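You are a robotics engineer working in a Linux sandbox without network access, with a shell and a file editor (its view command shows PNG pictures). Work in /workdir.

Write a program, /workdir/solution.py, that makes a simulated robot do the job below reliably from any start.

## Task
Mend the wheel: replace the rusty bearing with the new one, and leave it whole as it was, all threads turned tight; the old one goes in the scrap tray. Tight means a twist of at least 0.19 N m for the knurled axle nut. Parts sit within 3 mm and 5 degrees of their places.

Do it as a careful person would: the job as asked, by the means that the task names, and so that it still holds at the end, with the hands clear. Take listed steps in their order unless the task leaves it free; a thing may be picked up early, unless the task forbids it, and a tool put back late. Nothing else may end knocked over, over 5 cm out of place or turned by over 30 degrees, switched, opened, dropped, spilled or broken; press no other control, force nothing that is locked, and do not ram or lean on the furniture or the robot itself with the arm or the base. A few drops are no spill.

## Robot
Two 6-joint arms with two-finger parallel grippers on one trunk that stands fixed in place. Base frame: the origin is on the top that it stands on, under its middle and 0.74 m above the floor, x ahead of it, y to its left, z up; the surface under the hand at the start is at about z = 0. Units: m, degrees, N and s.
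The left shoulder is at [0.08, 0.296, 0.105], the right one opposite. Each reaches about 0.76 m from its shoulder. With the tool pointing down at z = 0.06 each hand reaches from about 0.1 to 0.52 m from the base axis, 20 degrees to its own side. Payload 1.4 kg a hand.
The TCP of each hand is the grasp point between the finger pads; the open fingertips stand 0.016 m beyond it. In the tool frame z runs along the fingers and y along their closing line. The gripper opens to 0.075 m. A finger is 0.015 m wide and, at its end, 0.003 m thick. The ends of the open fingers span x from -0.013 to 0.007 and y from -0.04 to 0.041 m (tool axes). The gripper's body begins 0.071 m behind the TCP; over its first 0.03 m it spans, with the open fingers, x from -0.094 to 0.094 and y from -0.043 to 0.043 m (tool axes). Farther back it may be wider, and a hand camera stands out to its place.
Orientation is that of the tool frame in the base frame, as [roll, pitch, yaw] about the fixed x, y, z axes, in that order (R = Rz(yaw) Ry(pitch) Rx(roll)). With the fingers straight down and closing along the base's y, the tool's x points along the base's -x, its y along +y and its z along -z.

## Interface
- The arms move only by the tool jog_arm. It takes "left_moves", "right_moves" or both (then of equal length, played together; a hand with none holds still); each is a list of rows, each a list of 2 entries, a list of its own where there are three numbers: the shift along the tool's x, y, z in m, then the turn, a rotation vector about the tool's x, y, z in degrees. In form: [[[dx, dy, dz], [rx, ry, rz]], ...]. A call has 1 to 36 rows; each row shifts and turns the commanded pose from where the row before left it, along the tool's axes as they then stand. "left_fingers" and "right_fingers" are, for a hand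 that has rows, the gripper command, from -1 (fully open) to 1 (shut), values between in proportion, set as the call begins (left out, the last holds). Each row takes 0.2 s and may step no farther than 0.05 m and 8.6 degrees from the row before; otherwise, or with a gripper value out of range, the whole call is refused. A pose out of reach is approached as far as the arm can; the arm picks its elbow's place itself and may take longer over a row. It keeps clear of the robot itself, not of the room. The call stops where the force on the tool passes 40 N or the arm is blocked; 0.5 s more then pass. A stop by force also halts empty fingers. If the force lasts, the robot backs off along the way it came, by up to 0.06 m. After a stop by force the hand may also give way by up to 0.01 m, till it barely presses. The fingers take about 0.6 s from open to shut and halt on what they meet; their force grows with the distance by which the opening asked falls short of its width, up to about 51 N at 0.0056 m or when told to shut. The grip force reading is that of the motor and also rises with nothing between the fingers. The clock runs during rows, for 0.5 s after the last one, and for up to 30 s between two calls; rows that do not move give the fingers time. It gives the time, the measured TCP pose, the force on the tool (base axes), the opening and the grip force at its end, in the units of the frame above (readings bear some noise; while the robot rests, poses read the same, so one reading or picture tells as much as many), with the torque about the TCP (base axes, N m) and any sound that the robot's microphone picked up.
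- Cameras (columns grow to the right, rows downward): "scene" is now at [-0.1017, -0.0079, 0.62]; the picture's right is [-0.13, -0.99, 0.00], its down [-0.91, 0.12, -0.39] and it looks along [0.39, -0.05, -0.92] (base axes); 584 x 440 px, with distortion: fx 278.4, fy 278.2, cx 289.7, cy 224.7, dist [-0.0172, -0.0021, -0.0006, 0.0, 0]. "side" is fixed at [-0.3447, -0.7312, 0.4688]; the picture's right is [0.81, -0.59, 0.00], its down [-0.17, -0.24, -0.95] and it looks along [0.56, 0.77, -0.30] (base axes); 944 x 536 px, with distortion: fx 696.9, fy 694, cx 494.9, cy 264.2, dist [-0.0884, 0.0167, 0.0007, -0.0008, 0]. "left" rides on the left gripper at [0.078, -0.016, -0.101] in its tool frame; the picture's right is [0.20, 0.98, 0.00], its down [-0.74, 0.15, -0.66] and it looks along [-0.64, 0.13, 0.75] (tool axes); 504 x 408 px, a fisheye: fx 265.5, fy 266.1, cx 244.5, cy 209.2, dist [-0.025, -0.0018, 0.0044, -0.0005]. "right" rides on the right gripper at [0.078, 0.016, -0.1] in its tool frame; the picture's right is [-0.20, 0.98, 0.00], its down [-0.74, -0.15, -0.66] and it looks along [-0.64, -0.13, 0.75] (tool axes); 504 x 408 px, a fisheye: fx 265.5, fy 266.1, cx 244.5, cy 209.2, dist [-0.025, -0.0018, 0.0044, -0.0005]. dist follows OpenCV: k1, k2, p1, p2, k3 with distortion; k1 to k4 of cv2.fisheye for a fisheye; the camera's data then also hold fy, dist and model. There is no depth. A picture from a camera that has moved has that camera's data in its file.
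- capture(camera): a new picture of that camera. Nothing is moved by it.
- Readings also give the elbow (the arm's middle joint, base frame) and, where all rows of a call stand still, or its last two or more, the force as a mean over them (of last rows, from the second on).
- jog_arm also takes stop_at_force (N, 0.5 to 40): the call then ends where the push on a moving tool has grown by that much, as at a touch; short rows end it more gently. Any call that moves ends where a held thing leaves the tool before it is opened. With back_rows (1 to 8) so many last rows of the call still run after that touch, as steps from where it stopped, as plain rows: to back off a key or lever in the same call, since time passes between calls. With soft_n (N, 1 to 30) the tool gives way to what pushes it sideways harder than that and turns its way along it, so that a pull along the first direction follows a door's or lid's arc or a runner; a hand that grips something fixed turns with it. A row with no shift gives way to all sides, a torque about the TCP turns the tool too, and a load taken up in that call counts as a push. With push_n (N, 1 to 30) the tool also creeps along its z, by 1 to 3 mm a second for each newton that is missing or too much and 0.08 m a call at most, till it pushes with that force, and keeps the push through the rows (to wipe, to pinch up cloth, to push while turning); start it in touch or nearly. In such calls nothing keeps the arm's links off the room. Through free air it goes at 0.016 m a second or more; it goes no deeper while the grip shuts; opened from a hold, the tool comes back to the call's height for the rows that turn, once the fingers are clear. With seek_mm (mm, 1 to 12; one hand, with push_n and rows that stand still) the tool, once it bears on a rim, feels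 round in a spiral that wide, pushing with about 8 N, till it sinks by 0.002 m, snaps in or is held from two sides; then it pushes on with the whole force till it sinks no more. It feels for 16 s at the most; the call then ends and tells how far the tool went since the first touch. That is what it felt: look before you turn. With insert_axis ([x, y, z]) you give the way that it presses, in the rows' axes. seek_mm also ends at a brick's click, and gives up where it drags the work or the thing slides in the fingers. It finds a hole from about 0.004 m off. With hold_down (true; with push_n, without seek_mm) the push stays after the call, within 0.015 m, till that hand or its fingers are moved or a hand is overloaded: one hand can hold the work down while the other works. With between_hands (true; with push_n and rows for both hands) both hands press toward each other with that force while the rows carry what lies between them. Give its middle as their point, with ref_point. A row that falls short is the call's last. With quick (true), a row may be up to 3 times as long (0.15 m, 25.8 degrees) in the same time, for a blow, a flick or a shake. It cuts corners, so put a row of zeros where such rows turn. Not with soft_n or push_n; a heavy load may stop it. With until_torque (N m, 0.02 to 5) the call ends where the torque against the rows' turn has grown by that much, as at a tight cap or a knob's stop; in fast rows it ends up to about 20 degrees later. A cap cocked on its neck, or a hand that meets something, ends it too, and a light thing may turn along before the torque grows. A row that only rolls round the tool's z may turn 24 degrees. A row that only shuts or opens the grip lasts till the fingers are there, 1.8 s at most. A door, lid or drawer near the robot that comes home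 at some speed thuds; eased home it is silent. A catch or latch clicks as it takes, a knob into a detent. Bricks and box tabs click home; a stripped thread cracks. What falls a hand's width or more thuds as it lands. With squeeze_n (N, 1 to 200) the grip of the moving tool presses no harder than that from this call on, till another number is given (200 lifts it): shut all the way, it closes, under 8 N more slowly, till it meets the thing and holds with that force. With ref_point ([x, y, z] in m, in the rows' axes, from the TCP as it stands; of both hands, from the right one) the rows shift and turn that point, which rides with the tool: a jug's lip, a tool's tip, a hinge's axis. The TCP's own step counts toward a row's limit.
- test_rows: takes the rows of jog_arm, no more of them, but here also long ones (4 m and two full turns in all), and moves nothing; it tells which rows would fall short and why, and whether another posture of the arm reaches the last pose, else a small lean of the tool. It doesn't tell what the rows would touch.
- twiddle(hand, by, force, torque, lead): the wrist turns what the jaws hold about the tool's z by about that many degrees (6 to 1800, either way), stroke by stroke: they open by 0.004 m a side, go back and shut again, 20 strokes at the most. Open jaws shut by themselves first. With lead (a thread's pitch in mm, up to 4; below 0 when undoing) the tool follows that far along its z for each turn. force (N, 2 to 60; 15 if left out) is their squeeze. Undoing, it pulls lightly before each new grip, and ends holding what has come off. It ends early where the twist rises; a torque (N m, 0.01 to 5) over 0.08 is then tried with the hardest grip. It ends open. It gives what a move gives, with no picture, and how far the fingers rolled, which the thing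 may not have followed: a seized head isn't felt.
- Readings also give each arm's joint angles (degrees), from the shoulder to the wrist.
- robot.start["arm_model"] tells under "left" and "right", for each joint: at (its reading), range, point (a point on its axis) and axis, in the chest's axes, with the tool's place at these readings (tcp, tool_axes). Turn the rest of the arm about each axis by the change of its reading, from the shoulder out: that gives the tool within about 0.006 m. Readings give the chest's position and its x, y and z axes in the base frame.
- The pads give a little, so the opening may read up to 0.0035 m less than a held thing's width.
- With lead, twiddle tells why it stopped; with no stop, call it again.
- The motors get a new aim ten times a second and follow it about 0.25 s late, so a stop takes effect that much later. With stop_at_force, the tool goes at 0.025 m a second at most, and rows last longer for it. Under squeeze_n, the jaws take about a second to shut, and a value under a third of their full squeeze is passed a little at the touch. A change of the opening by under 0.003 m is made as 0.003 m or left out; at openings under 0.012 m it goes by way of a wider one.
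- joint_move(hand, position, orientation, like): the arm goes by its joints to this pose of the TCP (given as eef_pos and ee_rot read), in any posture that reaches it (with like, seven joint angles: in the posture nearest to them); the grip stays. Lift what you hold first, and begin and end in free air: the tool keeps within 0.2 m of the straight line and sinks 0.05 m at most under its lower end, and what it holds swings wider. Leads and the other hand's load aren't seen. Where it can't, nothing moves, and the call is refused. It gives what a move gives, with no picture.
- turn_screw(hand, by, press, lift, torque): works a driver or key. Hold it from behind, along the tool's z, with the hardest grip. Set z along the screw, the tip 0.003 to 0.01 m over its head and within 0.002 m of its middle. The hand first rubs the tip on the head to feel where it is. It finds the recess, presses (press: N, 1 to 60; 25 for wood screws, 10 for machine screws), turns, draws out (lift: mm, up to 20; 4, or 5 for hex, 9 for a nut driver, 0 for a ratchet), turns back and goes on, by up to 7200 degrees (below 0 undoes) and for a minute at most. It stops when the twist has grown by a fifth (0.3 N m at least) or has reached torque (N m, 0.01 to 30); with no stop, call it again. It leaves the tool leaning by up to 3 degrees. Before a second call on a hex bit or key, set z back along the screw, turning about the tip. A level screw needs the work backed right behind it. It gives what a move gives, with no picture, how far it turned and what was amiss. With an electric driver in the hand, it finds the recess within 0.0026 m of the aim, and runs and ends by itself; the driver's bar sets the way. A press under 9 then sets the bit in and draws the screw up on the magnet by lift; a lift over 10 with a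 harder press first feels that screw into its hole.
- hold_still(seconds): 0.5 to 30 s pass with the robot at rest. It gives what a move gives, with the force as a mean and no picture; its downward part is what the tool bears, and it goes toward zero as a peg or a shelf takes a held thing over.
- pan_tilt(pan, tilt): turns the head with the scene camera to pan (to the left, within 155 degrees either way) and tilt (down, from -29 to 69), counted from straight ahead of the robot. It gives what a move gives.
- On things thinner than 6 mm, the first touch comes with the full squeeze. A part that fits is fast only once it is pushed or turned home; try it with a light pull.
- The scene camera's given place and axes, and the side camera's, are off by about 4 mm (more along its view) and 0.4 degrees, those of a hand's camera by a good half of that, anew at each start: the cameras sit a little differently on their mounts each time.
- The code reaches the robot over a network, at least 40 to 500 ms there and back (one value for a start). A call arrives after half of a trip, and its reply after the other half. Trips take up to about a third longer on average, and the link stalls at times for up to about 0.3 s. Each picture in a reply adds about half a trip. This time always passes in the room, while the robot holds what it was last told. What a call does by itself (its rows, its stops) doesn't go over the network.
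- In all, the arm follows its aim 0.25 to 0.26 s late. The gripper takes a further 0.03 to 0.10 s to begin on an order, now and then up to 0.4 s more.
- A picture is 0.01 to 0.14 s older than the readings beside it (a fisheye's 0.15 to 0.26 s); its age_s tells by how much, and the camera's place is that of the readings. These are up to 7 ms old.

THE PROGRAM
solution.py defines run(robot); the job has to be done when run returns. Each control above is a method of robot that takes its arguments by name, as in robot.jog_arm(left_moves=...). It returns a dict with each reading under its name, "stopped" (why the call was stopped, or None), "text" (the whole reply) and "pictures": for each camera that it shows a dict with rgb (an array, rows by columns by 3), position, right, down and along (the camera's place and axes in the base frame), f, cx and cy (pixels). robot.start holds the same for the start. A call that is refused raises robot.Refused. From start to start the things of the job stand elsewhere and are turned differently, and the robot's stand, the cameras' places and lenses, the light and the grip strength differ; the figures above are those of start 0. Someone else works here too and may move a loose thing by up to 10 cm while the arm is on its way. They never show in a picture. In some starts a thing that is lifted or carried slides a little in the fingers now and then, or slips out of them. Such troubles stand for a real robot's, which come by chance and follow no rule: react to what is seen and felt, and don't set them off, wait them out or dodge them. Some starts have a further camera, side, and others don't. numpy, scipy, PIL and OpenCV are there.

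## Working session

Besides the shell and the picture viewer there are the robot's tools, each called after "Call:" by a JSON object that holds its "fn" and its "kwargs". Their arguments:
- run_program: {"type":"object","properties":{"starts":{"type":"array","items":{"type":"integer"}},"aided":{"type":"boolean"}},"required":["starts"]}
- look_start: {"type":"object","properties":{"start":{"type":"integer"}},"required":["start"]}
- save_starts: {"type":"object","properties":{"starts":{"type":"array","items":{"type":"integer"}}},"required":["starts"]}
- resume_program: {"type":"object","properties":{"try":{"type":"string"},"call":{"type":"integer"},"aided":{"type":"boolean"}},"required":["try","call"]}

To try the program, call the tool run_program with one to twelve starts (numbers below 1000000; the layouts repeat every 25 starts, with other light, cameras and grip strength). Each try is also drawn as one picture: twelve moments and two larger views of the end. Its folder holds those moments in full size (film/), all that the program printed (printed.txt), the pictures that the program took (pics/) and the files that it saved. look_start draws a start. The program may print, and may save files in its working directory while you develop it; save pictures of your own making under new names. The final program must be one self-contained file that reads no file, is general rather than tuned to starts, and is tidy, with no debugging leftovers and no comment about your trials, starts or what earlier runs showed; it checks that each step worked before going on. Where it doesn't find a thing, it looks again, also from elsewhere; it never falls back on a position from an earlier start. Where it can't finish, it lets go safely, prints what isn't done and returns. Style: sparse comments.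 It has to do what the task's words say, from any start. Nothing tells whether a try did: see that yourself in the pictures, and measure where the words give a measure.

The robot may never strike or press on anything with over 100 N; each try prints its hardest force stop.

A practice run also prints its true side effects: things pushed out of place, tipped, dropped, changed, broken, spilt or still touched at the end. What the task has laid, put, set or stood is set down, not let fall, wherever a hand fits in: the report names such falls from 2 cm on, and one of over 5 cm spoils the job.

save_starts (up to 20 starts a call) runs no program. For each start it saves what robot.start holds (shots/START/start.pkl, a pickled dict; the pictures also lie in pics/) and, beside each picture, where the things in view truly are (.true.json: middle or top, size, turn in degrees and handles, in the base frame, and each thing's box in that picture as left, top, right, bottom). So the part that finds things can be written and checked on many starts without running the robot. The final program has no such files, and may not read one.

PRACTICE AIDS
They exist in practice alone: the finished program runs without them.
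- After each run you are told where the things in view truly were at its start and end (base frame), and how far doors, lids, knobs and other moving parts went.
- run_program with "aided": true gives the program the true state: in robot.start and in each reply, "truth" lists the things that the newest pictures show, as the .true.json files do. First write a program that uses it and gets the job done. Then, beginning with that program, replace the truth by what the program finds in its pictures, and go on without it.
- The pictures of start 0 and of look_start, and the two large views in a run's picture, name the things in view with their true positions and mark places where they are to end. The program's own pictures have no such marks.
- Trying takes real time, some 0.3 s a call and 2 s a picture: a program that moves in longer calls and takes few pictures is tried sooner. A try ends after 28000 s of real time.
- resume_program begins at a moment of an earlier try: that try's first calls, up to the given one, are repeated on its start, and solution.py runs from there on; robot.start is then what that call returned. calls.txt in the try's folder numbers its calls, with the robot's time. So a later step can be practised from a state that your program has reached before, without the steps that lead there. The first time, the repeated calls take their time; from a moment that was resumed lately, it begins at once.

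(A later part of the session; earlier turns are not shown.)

View /workdir/m.png

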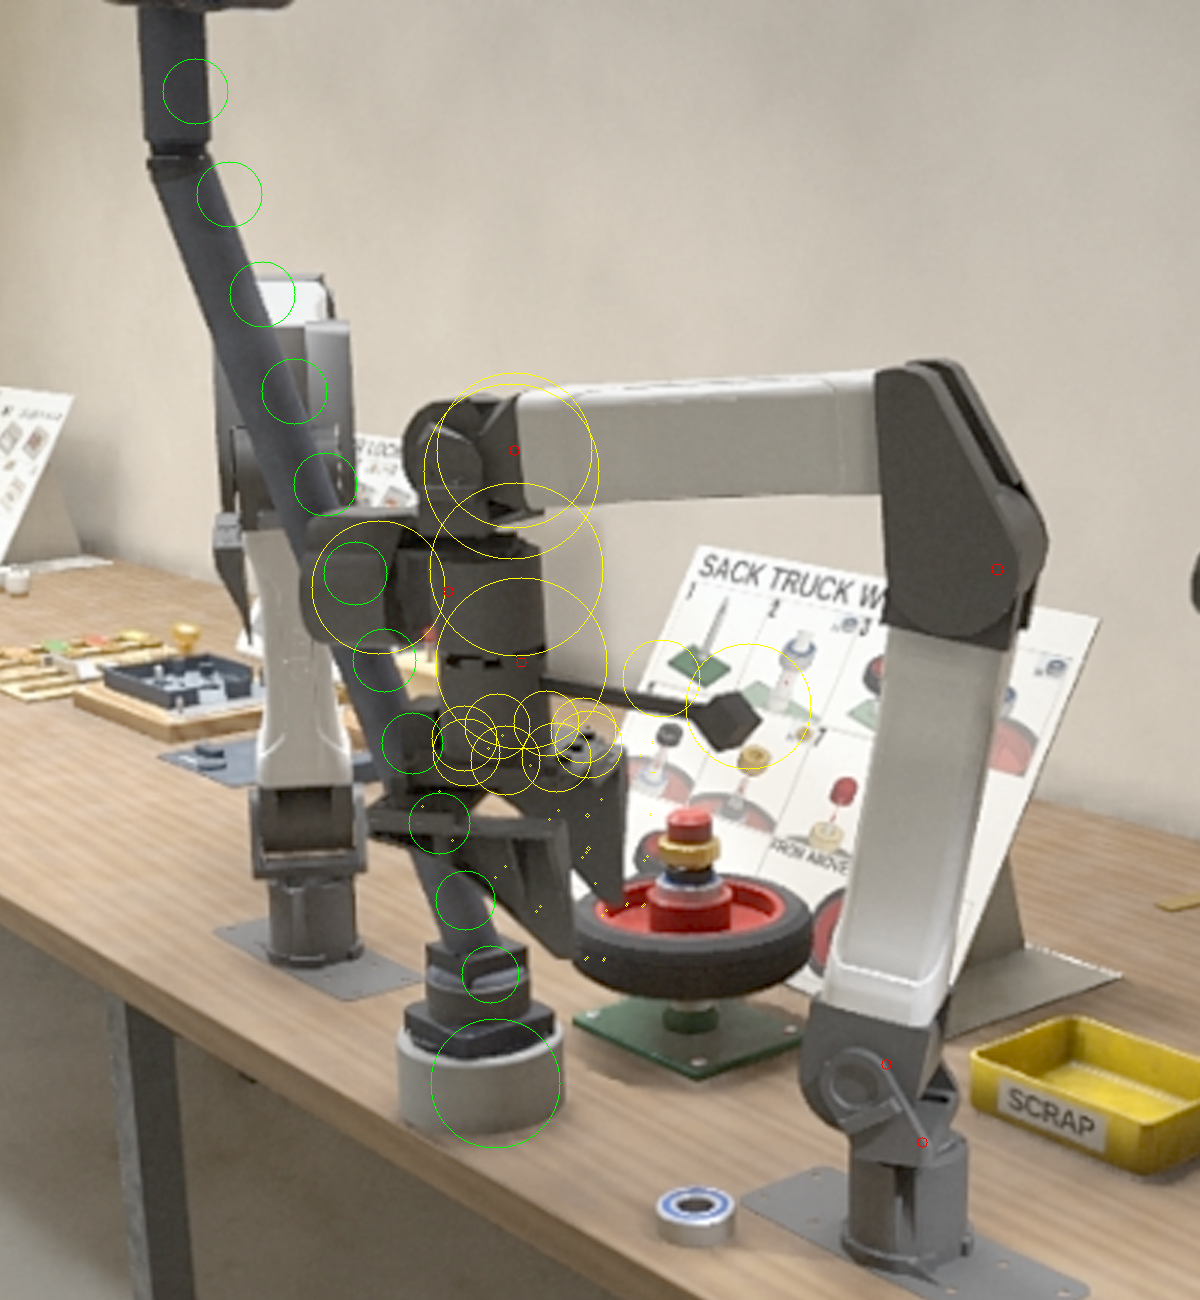

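```bash
cd /workdir && wc -l src/*.py && cat src/e_job.py
```

```text
  111 src/a_geo.py
  143 src/b_parts.py
  231 src/c_see.py
  301 src/d_arm.py
  821 src/e_job.py
  133 src/z_dev.py
 1740 total
# The job

CLEAR, HOVER = 0.16, 0.07
TILTS, TILT_PLAY = (-35, 45), 8
THREAD_TOP = 0.128
FOUND, SURE = 0.42, 0.5
DISH_RADIUS, DISH_HEIGHT = 0.041, 0.09
TIGHT, WRIST_FRICTION, FIRM = 0.19, 0.2, 0.6


class Job:
    def __init__(self, robot):
        self.robot = robot
        self.left, self.right = Arm(robot, 'left'), Arm(robot, 'right')
        self.stack = [RUSTY, WHEEL, OUTER, COLLAR, NUT, CAP]
        self.place = {}
        self.fallen = {}  # the axes of parts that do not simply stand on the table or sit on the axle
        self.axle = self.tray = self.leaflet = None
        self.tilt, self.posture, self.floor = {}, {}, {}
        self.stroke = 0
        self.pan = 0

    def body(self, part):
        return part.lying(self.place[part], self.fallen.get(part, UP))

    def from_axle(self, p):
        return norm((p - self.axle)[:2])

    def forget(self, part):
        if part in self.stack:
            self.stack.remove(part)
        self.place.pop(part, None)
        self.fallen.pop(part, None)

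    # Keeping clear

    def clearance(self, balls, skip=()):
        """The least distance of the balls from the things around; blocks are upright, rounded boxes."""
        blocks = [(0 * UP, 0, (0, 0), 0.055, 0.075)]
        blocks += [(arm.base, 0, (0, 0), 0.052, 0.16) for arm in (self.left, self.right)]
        if self.axle is not None:
            blocks += [(self.axle, 0, (0, 0), radius, top)
                       for shape, radius, top in ((STAND, 0.075, 0.008), (AXLE, 0.019, AXLE.height)) if shape not in skip]
        if self.tray:
            middle, yaw = self.tray
            blocks += [(middle + TRAY_HALF[i % 2] * toward(yaw + 90 * i), yaw + 90 * i, (0, TRAY_HALF[1 - i % 2]), 0.005, TRAY_RIM)
                       for i in range(4)]
        P = balls[:, :3]
        post = -0.31 * np.maximum(P[:, 2:] - 0.09, 0) * toward(self.pan)
        distances = [self.off_leaflet(P) - 0.012, norm(P * LEVEL - post, axis=1) - 0.03]
        distances += [self.body(part).distance(P) for part in self.place if part not in skip]
        for middle, yaw, half, radius, top in blocks:
            beside = norm(np.maximum(np.abs((P - middle) @ np.c_[toward(yaw), toward(yaw + 90)]) - half, 0), axis=1) - radius
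            above = P[:, 2] - top
            distances.append(np.hypot(np.maximum(beside, 0), np.maximum(above, 0)) + np.minimum(np.maximum(beside, above), 0))
        return (np.min(distances, axis=0) - balls[:, 3]).min()

    def off_leaflet(self, P):
        if not self.leaflet:
            return np.ones(len(P))
        edge, yaw = self.leaflet
        behind, along, z = (P - edge) @ toward(yaw), (P - edge) @ toward(yaw + 90), P[:, 2]
        ahead = z * np.cos(LEAFLET_SLOPE) - behind * np.sin(LEAFLET_SLOPE)
        return np.max([ahead, np.abs(along) - LEAFLET_HALF, z - LEAFLET_TOP, behind - LEAFLET_DEPTH], axis=0)

    def way(self, arm, *stops):
        """Joint positions from where the arm is through these stops, and the room at each."""
        corners = np.array([arm.q, *stops])
        far = np.r_[0, np.cumsum(np.abs(np.diff(corners, axis=0)).max(1) + 1e-6)]
        path = np.array([np.interp(far[-1] * eased(np.degrees(far[-1]), 5.5), far, joint) for joint in corners.T]).T
        return list(path), [min(self.clearance(b), (b[:, 2] - b[:, 3]).min() - 0.02) for b in map(arm.balls, (arm.q, *path))]

    def route(self, arm, goal):
        """The first way to the goal that keeps well clear of everything, else the clearest."""
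        if arm.chain.slack(goal) < -2:
            raise Trouble(f'the {arm.name} arm cannot reach that far')
        a, b = arm.swung(arm.q), arm.swung(goal)
        detours = [[arm.perch(h, r) for h in headings]
                   for headings in ([(a + b) / 2], [a], [b], [a, b]) for r in (0.21, 0.17, 0.26)]
        detours += [[arm.gate(a)], [arm.gate(b)], [arm.perch(a, 0.17), arm.gate(a)]]
        narrow = []
        for detour in [[]] + detours:
            path, room = self.way(arm, *detour, goal)
            log('route', arm.name, arm.chain.forward(goal + arm.offset)[0] * 1000, 'vias', len(detour), 'room %.0f' % (min(room) * 1000))  #DEV
            if min(room) < min(0.022, room[0], room[-1]) - 0.003:
                if min(room) > min(0.003, room[0], room[-1]) - 0.003:
                    narrow.append((min(room), path))
            elif arm.passes(path):
                return path
        for _, path in sorted(narrow, key=lambda option: -option[0]):
            if arm.passes(path):
                return path
        raise Trouble(f'the {arm.name} arm finds no clear way')

    def go(self, arm, goal, **options):
        arm.drive(self.route(arm, goal), free=0.4, **options)

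    def travel(self, arm, pose, **options):
        self.go(arm, arm.solve(pose), **options)

    def rest(self, arm):
        self.go(arm, arm.perch(60 if arm is self.left else 0))
        if self.pan:
            self.turn_head(0)

    def turn_head(self, pan):
        """The head's pole leans away from where it looks, which also makes room for an arm."""
        self.robot.pan_tilt(pan=pan, tilt=66)
        self.pan = pan

    def postures(self, arm, hold, foot, opening, lift, skip=(), yaws=range(-130, 131, 10)):
        """Orientations in which the hand can stand there and rise by lift, as (merit, room, R), the best first."""
        found = []
        for yaw in yaws:
            R = stand(hold, foot, tool(arm.heading(foot) + yaw, tilt_of(hold)))[1]
            joints = [arm.solve(stand(hold, foot + z * UP, R)) for z in (0, lift)]
            slack = min(map(arm.chain.slack, joints))
            hands = [arm.balls(q, opening) for q in joints] if slack > 2 else None
            if hands and (hands[0] @ [0, 0, 1, -1.15]).min() > -0.003:
                room = min(self.clearance(balls, skip) for balls in hands)
                found.append((min(room, 0.025) + 0.0004 * min(slack, 12) - 0.00002 * abs(yaw), room, R))
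        return sorted(found, key=lambda option: -option[0])

    def best_posture(self, arm, hold, foot, *more):
        for _, _, R in self.postures(arm, hold, foot, *more):
            return R
        raise Trouble(f'the {arm.name} hand cannot get to {foot.round(2)}')

    def grips(self, arm, part):
        """The grips on a loose part that have room, the best first; some have it nearer to one finger. The last resort
        is one fingertip on its top, which drags it out. Beside the stand, the fingertips stay above its plate.
        A tipped part is taken across its level diameter, else by its faces."""
        foot, axis, usual, options = self.place[part], self.fallen.get(part, UP), self.tilt[arm.name], []
        top, rim = part.shape.height + 0.002, WIDEST / 2 + part.shape.radius - 0.0035
        height = max(min(0.0155 - foot[2], top) * (self.from_axle(foot) < 0.125), part.grip)
        ways = [(usual + more, aside, height) for more in (0, -6, 6) for aside in (0, -0.008, 0.008)]
        ways += [(tilt, 0, height) for tilt in np.linspace(*TILTS, 9)]
        ways += [(tilt, aside, top) for tilt in (-25, -15) for aside in (-rim, rim) if part not in (WHEEL, *self.fallen)]
        yaws = [yaw for yaw in range(-130, 131, 10) if not 0.2 < abs(axis @ toward(arm.heading(foot) + yaw + 90)) < 0.97]
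        for tilt, aside, height in ways:
            hold = pinch(part, tilt, aside, height - part.grip)
            opening = min(part.opening + 2 * abs(aside), WIDEST)
            for merit, room, R in self.postures(arm, hold, foot, opening, HOVER, [part, STAND], yaws):
                held = part.body(foot, R.T @ axis)
                cost = 0.0005 * abs(tilt_of(held) - usual) + abs(aside) + 0.04 * abs(held.axis[1])
                askew = self.askew(arm, held) or abs(aside) == rim
                if room > 0.002:
                    options.append((merit - cost - 0.015 * askew, hold, R, opening, room, askew))
        return [option[1:] for option in sorted(options, key=lambda option: -option[0])]

    def approach(self, arm, part):
        """The best grip that the arm can get to, with some play if that can be had, and the way there."""
        foot, best = self.place[part], (0, None)
        log('  approach', foot * 1000, np.degrees(arm.offset), 'pan', self.pan)  #DEV
        for hold, R, opening, room, askew in self.grips(arm, part):
            goal = arm.solve(stand(hold, foot + HOVER * UP, R))
            path, passing = self.way(arm, goal)
            if min(passing) < 0.012:
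                folded = self.way(arm, arm.perch(arm.swung(goal), 0.17), goal)
                path, passing = max((path, passing), folded, key=lambda way: min(way[1]))
            bonus, grade = (min(passing) > 0.012) + 2 * (not askew), 0
            for play, points in ((0.001, 1), (0.004, 4)) if min(passing) > 0.002 and bonus + 4 > best[0] else ():
                shifts = [z * UP + play * toward(a) for z in (HOVER, HOVER / 2, 0) for a in range(0, 360, 90)]
                joints = [arm.solve(stand(hold, foot + shift, R), goal) for shift in shifts]
                if min(map(arm.chain.slack, joints)) < 0 or not arm.passes(path, joints):
                    break
                grade = bonus + points
            log('  try tilt %.0f yaw %.0f aside %.0f room %.0f' % (tilt_of(hold), (np.degrees(np.arctan2(-R[0, 1], R[1, 1])) - arm.heading(foot) + 180) % 360 - 180, hold.foot[1] * 1000, room * 1000), 'passing %.0f grade %d' % (min(passing) * 1000, grade), DEV.pop('rows', '') if grade < 4 else '')  #DEV
            if grade > best[0]:
                best = grade, (hold, R, opening, room, path)
                DEV['choice'] = 'tilt %.0f yaw %.0f aside %.0f room %.0f' % (tilt_of(hold), (np.degrees(np.arctan2(-R[0, 1], R[1, 1])) - arm.heading(foot) + 180) % 360 - 180, hold.foot[1] * 1000, room * 1000), 'passing %.0f grade %d' % (min(passing) * 1000, grade)  #DEV
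            if grade == 7:
                break
        if best[1] is None:
            raise Beyond(f'the {arm.name} hand cannot get to the {part.name}')
        log('  chose', *DEV['choice'])  #DEV
        return best[1]

    def askew(self, arm, hold):
        return abs(tilt_of(hold) - self.tilt[arm.name]) > TILT_PLAY + 4 or abs(hold.axis[1]) > 0.5

    # Finding things

    def overview(self, pan=0):
        self.turn_head(pan)
        pic = self.robot.capture(camera='scene')['pictures']['scene']
        table = Plan(View(pic), 0.2 * toward(pan), 0.25, 0.01)
        return View(pic, balance(np.median(table.rgb[table.seen > 0], axis=0), WOOD))

    def survey(self):
        for pan in (0, -30, 30):
            view = self.overview(pan)
            score, foot = Plan(view, 0.25 * toward(pan) + 0.09 * UP, 0.45, 0.002).rounds(WHEEL.shape, 1)[0]
            if score > 0.45 and self.axle is None:
                self.axle = foot
            self.see_tray(view, 0.25 * toward(pan), 0.55)
            if self.axle is not None and self.tray:
                break
        else:
            raise Trouble('the wheel and the scrap tray were not both found')
        self.place = {part: self.axle + part.seat * UP for part in self.stack}
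        self.map_table(self.right, view)
        behind = Plan(view, np.array([self.axle[0] + 0.52, self.axle[1], 0]), 0.5, 0.005)
        score, middle, yaw = behind.oblong(STEEL, (0.015, LEAFLET_HALF), (0.03, 0, 0.03), range(-44, 45, 2))
        if score > 0.45:
            self.leaflet = middle - 0.015 * toward(yaw), yaw
        for foot in self.candidates(view, SPARE, self.axle, 0.5)[:1]:
            self.place[SPARE] = foot
        log('survey', self.axle * 1000, self.tray, self.leaflet, self.place.get(SPARE))  #DEV

    def map_table(self, arm, view):
        """Notes how far the table beside the arm is bare around each point."""
        plan = Plan(view, arm.base + 0.15 * toward(60), 0.35, 0.004)
        colour = tint(cv2.blur(plan.rgb, (3, 3)))
        wood = np.median(colour[(plan.seen > 0) & (np.abs(colour - WOOD) < 0.2).all(-1)], axis=0)
        taken = cv2.morphologyEx(np.uint8((np.abs(colour - wood) > 0.075).any(-1) * plan.seen), cv2.MORPH_OPEN, np.ones((5, 5)))
        self.floor[arm.name] = plan.points, cv2.distanceTransform(1 - taken, cv2.DIST_L2, 5) * plan.step * plan.seen

    def see_tray(self, view, near, half):
        plan = Plan(view, near * LEVEL + 0.034 * UP, half, 0.004)
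        score, middle, yaw = plan.oblong(GOLD, TRAY_HALF, (0.02,) * 3, range(0, 180, 6))
        log('  tray %.2f' % score, middle * 1000, yaw)  #DEV
        if score > 0.4:
            self.tray = middle, yaw
        return score > 0.4

    def in_tray(self, foot):
        middle, yaw = self.tray
        return (np.abs((foot - middle) @ np.c_[toward(yaw), toward(yaw + 90)]) < TRAY_HALF - 0.005).all()

    def candidates(self, view, part, near, half, level=0.0):
        """Places that look like the part and are not taken by something else."""
        plan = Plan(view, near * LEVEL + (level + 0.85 * part.shape.height) * UP, half, 0.002)
        others = [foot * LEVEL for other, foot in self.place.items() if other is not part] + [self.axle]
        return [foot + level * UP for score, foot in plan.rounds(part.shape, 5)
                if score > 0.12 and norm(foot - others, axis=1).min() > 0.025 and self.off_leaflet(foot[None])[0] > 0]

    def assembly(self, without=None):
        shapes = [(part.shape, self.place[part][2]) for part in self.stack if part is not without]
        return Body([(AXLE, 0.0)] + shapes, self.axle)

    def surroundings(self, arm):
        return [Body([(STAND, 0.0)], self.axle)] + ([arm.held] if arm.part else [])

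    def sight_axle(self, arm, wide=False):
        """Corrects the arm by what is on the axle."""
        view, seen = arm.look(), self.assembly()
        if wide:
            seen.foot = Plan(view, self.axle + 0.09 * UP, 0.16, 0.002).rounds(WHEEL.shape, 1)[0][1]
        quality = track(view, seen, self.surroundings(arm), reaches=(24, 12, 6, 3, 2, 2)[0 if wide else 1:], lean=6)
        log_fit('axle', quality, seen, self.assembly())  #DEV
        if quality > FOUND:
            arm.learn(seen, self.assembly())
        return quality > FOUND

    def sight_on_axle(self, arm, part, heights):
        """Looks for the part at about these heights on the axle; notes where it is."""
        view, below = arm.look(), self.assembly(without=part)
        for z in (z for z in heights if z >= part.seat):
            seen, base = part.body(self.axle + z * UP), self.assembly(without=part)
            if WHEEL in self.stack and part is not WHEEL and track(view, base, [seen]) > FOUND:
                log_fit('base', 1, base, below)  #DEV
                seen = part.body(base.at(z), base.axis)
            else:
                base = below
            quality = track(view, seen, [base, *self.surroundings(arm)], loose=0.004, lean=2)
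            foot = frame(base.axis).T @ (seen.centre - base.foot) - seen.middle * UP
< truncated lines 276-521 >
...hold))
        self.travel(arm, stand(hold, foot + 0.06 * UP, R))
        self.check_hold(arm)
        hold = propped(part, arm.hold, np.clip(tilt_of(arm.hold), *TILTS))
        upright = hold.axis @ arm.hold.axis > 0.9 and not arm.unsure
        self.set_down(arm, hold, foot, R, min(part.opening - part.width + arm.width, WIDEST))
        if not (self.sight_loose(arm, part, self.place[part]) if upright else self.examine(arm, part, foot)):
            self.search(arm, part, foot)

    def scrap(self, arm, part):
        """The hand comes down steeply between the tray's walls, so the bearing touches down on its edge."""
        arm.work_at('table')
        hold, opening = propped(part, arm.hold, -8), part.width + 0.014
        for _ in range(4):
            foot = self.tray[0] + TRAY_FLOOR * UP
            R = self.best_posture(arm, hold, foot, opening, 0.1)
            self.travel(arm, stand(hold, foot + 0.1 * UP, R))
            if not self.see_tray(arm.look(), foot, 0.25):
                self.rest(arm)
                self.see_tray(self.overview(-20), foot, 0.5)
            elif norm((self.tray[0] - foot)[:2]) < 0.025:
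                break
        else:
            raise Trouble('the scrap tray was not found')
        foot = self.tray[0] + TRAY_FLOOR * UP
        self.set_down(arm, hold, foot, R, opening)
        self.see_tray(arm.look(), foot, 0.25)
        if not self.sight_loose(arm, part, foot):
            self.search(arm, part, foot)

    def stir(self, arm, z, radius):
        """Moves the held part round in a small circle while it bears down."""
        p, R = self.at_axle(arm, arm.hold, z)
        ways = [toward(a) * min(1, a / 90, (540 - a) / 90) for a in range(30, 541, 30)]
        arm.follow([(p + radius * way, rotv(0.02 * np.cross(UP, way)) @ R) for way in ways])

    def feed(self, arm, end, short=0.0):
        """Lowers the held part along the axle, feeling round where it catches; it may stay that far short of the end."""
        z = arm.held.foot[2]
        while z > end:
            z = max(end, z - (0.011 if z > 0.1 or z < end + 0.02 else 0.02))
            arm.move(self.at_axle(arm, arm.hold, z), step=0.005)
            log('  feed %.0f' % (z * 1000), (arm.held.foot - self.axle) * 1000, true_place(arm, arm.part))  #DEV
            for radius in (0.002, 0.004, 0.006):
                if arm.held.foot[2] > z + 0.0045:
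                    self.stir(arm, max(z, arm.held.foot[2] - 0.006), radius)
                    arm.move(self.at_axle(arm, arm.hold, z), step=0.005)
                    log('  stirred', radius, (arm.held.foot - self.axle) * 1000, true_place(arm, arm.part))  #DEV
            if arm.held.foot[2] > max(z + 0.0045, end + short):
                raise Trouble(f'the {arm.part.name} catches on the axle')

    def put_on(self, arm, part):
        self.over_axle(arm)
        self.check_hold(arm)
        arm.move(self.at_axle(arm, arm.hold, AXLE.height + 0.011), step=0.005, free=0.4)
        if WHEEL in self.stack:
            self.sight_axle(arm)
        arm.settle(self.at_axle(arm, arm.hold, AXLE.height + 0.005), 0.0015, step=0.004, free=0.4)
        arm.heard = ''
        if part is NUT:
            self.screw_on(arm)
        elif part is CAP:
            self.feed(arm, part.seat + 0.001)
            self.press_home(arm)
        else:
            self.feed(arm, part.seat, short=0.008)
            self.stir(arm, part.seat - 0.004, 0.002)
        arm.let_go(part.opening)
        self.stack.append(part)
        self.place[part] = self.axle + part.seat * UP
        hold = pinch(part, self.tilt[arm.name])
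        if part is NUT:
            self.swing(arm, hold, 0, part.seat)
        arm.move(self.at_axle(arm, hold, part.seat + 0.03), step=0.01, opening=WIDEST)
        found = self.sight_on_axle(arm, part, (part.seat, part.seat + 0.008))
        arm.move(self.at_axle(arm, pinch(COLLAR, self.tilt[arm.name]), 0.17), step=0.012)
        if not found:
            self.search(arm, part, self.axle)

    def press_home(self, arm):
        for force in (12, 18, 24, 30):
            if 'snap' in arm.heard or 'click' in arm.heard:
                return
            arm.move(self.at_axle(arm, arm.hold, CAP.seat), push=force)
            log('  press', force, arm.heard, true_place(arm, CAP))  #DEV
        arm.move(self.at_axle(arm, arm.hold, CAP.seat))
        if self.lifts(arm, 0.005):
            raise Trouble('the cap does not snap on')

    # The nut

    def turn_of(self, arm):
        return np.degrees(logr(arm.pose[1] @ self.posture[arm.name].T)[2])

    def swing(self, arm, hold, turn, z, pitch=0.0, **options):
        """Turns the hand about the axle to the angle turn, along a thread that starts at the height z."""
        start = self.turn_of(arm)
        turns = (turn - start) * eased(abs(turn - start), 15 if options.get('quick') else 7.5)
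        return arm.follow([self.at_axle(arm, hold, z + pitch * a / 360, start + a) for a in turns], **options)

    def lifts(self, arm, height=0.008):
        """Whether the held part follows a light pull."""
        p, R = arm.pose
        arm.move((p + height * UP, R), step=0.004)
        log('  pull %.1f' % ((arm.pose[0][2] - p[2]) * 1000), 'twist %.2f' % arm.twist, true_place(arm, arm.part))  #DEV
        return arm.pose[0][2] - p[2] > 0.0025

    def regrip(self, arm, turn):
        hold = pinch(NUT, self.tilt[arm.name])
        arm.let_go(0.062)
        self.swing(arm, hold, turn, self.place[NUT][2], quick=True, free=0.25)
        if not self.close_on(arm, NUT):
            raise Trouble('the fingers missed the nut')

    def turn_nut(self, arm, turn, **options):
        start = self.turn_of(arm)
        finished = self.swing(arm, arm.hold, turn, self.place[NUT][2], PITCH, **options)
        z = self.place[NUT][2] + PITCH * (self.turn_of(arm) - start) / 360
        self.place[NUT] = self.axle + np.clip(z, NUT.seat, THREAD_TOP) * UP
        log('  turned %.0f' % (self.turn_of(arm) - start), 'twist %.2f' % arm.twist, (arm.held.foot - self.axle) * 1000)  #DEV
        return finished

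    def unscrew(self, arm):
        for _ in range(int(10 * 180 / self.stroke)):
            if self.lifts(arm):
                return self.swing(arm, arm.hold, 0, THREAD_TOP + 0.008)
            self.regrip(arm, -self.stroke)
            self.turn_nut(arm, self.stroke)
        arm.let_go(NUT.opening)
        raise Trouble('the nut does not come off')

    def screw_on(self, arm):
        hover, bearing_down = THREAD_TOP + 0.007, THREAD_TOP - 0.004
        self.feed(arm, hover)
        for attempt in range(4):
            self.swing(arm, arm.hold, self.stroke, hover)
            arm.move(self.at_axle(arm, arm.hold, bearing_down, self.stroke), step=0.004)
            log('  on thread', (arm.held.foot - self.axle) * 1000, true_place(arm, NUT))  #DEV
            self.swing(arm, arm.hold, -self.stroke, bearing_down - 0.002 * attempt, PITCH, until_torque=0.25)
            if not self.lifts(arm):
                break
            self.swing(arm, arm.hold, 0, hover)
            self.check_hold(arm)
            self.sight_axle(arm)
        else:
            raise Trouble('the nut does not take the thread')
        self.stack.append(NUT)
        self.place[NUT] = self.axle + (THREAD_TOP - PITCH / 2) * UP
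        enough = FIRM
        for _ in range(int(10 * 180 / self.stroke)):
            self.regrip(arm, self.stroke)
            if not self.turn_nut(arm, -self.stroke, until_torque=0.25) or arm.twist > 0.28:
                if self.tighten(arm) > enough:
                    return self.stack.remove(NUT)
                enough = max(enough - 0.06, TIGHT + WRIST_FRICTION)
        arm.let_go(NUT.opening)
        raise Trouble('the nut does not get tight')

    def tighten(self, arm):
        """Turns on by small steps until the nut stands firm; returns the greatest twist felt."""
        self.regrip(arm, 15)
        turn, most = self.turn_of(arm), 0.0
        for _ in range(22):
            turn = min(turn, self.turn_of(arm)) - 1.6
            arm.move(self.at_axle(arm, arm.hold, self.place[NUT][2], turn))
            log('  tighten %.1f twist %.2f' % (self.turn_of(arm), arm.twist), true_place(arm, NUT) if arm.twist > 0.5 else '')  #DEV
            most = max(most, arm.twist)
            if most > FIRM:
                break
        return most

    # The steps

    def prepare(self):
        views = {}
        for arm in (self.left, self.right):
            views[arm] = [arm.hand_view(self.robot.start['pictures'][arm.name])] if arm.gap > 0.074 else []
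            arm.anchor()
            p, R = arm.pose
            arm.move((p + 0.04 * unit(arm.base - p * LEVEL) + 0.02 * UP, R), opening=WIDEST)
            self.go(arm, arm.perch(0))
            views[arm].append(arm.glance())
        self.rest(self.left)
        self.survey()
        self.choose_postures()
        for arm in (self.right, self.left):
            self.travel(arm, self.highest(arm, 0.195))
            arm.check_camera(views[arm] + [arm.glance()])
            seen = self.sight_axle(arm, wide=True)
            self.travel(arm, self.highest(arm, 0.175))
            if not self.sight_axle(arm, wide=not seen):
                raise Trouble(f'the {arm.name} hand camera does not see the wheel')
            self.rest(arm)
        self.map_table(self.left, self.left.look())
        self.choose_postures()

    def highest(self, arm, z):
        hold = pinch(COLLAR, self.tilt[arm.name])
        poses = [self.at_axle(arm, hold, z - 0.004 * i) for i in range(6)]
        return next((pose for pose in poses if arm.slack(pose) > 2), poses[-1])

    def choose_postures(self):
        """The left hand leans out just enough to lift the wheel off. The right one leans so that the axle
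        passes between its body and its camera when it reaches down to the lower bearing."""
        arm, heading = self.left, self.left.heading(self.axle)
        tilts = [t for t in range(13, 37, 2) if arm.slack(stand(pinch(WHEEL, t), self.axle + CLEAR * UP, tool(heading, t))) > 4]
        if not tilts:
            raise Trouble('the wheel is out of reach')
        self.tilt = {'left': tilts[0], 'right': -25}
        self.posture['left'] = tool(heading, tilts[0])
        hold = pinch(NUT, tilts[0])
        self.stroke = next((a for a in range(95, 30, -5)
                            if arm.slack(*(self.at_axle(arm, hold, THREAD_TOP + 0.01, s * (a + 8)) for s in (-1, 1))) > 3), 30)
        self.posture['right'] = self.best_posture(self.right, pinch(RUSTY, -25), self.place[RUSTY], WIDEST, 0.145,
                                                  [AXLE, STAND, *self.stack], range(-130, -99, 5))
        log('postures', self.tilt, self.stroke)  #DEV

    def done(self, part, put):
        """A part that has fallen beside the wheel may stay there until the wheel is out of the way."""
        place = self.place.get(part)
        if put == self.park and WHEEL in self.stack and part not in self.stack:
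            return place is None or place[2] < 0.05
        if place is None or (part in self.stack) != (put == self.put_on):
            return False
        if put == self.put_on:
            return place[2] <= part.seat
        if put == self.scrap:
            return self.in_tray(place)
        return self.from_axle(place) > 0.2 and part not in self.fallen

    def shift(self, owner, part, put):
        """Takes the part from wherever it is and puts it, again and again until that is seen to have worked.
        What is beyond the owner's hand, the other hand brings over."""
        arm, near = owner, (self.axle + owner.base) / 2
        must_feel = put == self.put_on and part in (NUT, CAP)
        for _ in range(10):
            try:
                arm.anchor()
                if not arm.part:
                    if part not in self.place:
                        self.search(arm, part, near)
                    if self.done(part, put) and not must_feel and arm is owner:
                        return
                    near = self.place[part]
                    self.take(arm, part, put == self.put_on and arm is owner)
                if arm is not owner:
                    self.park(arm, part, owner)
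                    self.rest(arm)
                    arm = owner
                    continue
                put(arm, part)
                if self.done(part, put):
                    return
            except (Trouble, self.robot.Refused) as trouble:
                print(f'{part.name}: {trouble}')
                if isinstance(trouble, Slipped):
                    near = arm.held.foot
                    arm.let_go(WIDEST)
                    self.forget(part)
                self.back_off(arm)
                if isinstance(trouble, Beyond):
                    self.rest(arm)
                    if put == self.park and self.done(part, put):
                        return
                    arm = self.left if arm is self.right else self.right
        raise Trouble(f'the {part.name} could not be put in its place')

    def back_off(self, arm):
        if arm.part in self.stack:
            arm.let_go(arm.part.opening)
        for retreat in (lambda: arm.rise(0.21 if arm.part is WHEEL else 0.19, step=0.008), lambda: self.rest(arm)):
            try:
                return retreat()
            except (Trouble, self.robot.Refused) as trouble:
                print(trouble)

    def steps(self):
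        left, right, parts = self.left, self.right, [CAP, NUT, COLLAR, OUTER, WHEEL]
        steps = [('finding the parts', self.prepare)]
        steps += [(f'taking off the {part.name}', self.shift, left, part, self.park) for part in parts]
        steps += [(f'laying the {part.name} ready', self.shift, left, part, self.park) for part in parts[:-1]]
        steps += [('making room', self.rest, left),
                  ('scrapping the rusty bearing', self.shift, right, RUSTY, self.scrap),
                  ('fitting the new bearing', self.shift, right, SPARE, self.put_on),
                  ('making room', self.rest, right)]
        steps += [(f'fitting the {part.name}', self.shift, left, part, self.put_on) for part in parts[::-1]]
        return steps + [('clearing the hands', self.rest, left)]

    def give_up(self):
        for arm in (self.left, self.right):
            try:
                if arm.part:
                    (self.scrap if arm.part is RUSTY else self.park)(arm, arm.part)
                self.rest(arm)
            except (Trouble, self.robot.Refused) as trouble:
                print(trouble)


def run(robot):
    job = Job(robot)
    steps = job.steps()
    for i, (name, action, *arguments) in enumerate(steps):
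        if skip_step(job, i, name): continue  #DEV
        try:
            action(*arguments)
        except (Trouble, robot.Refused) as trouble:
            print(f'Stopped: {trouble}. Not done: {", ".join(step[0] for step in steps[i:])}.')
            return job.give_up()
    print('The wheel is mended.')
```

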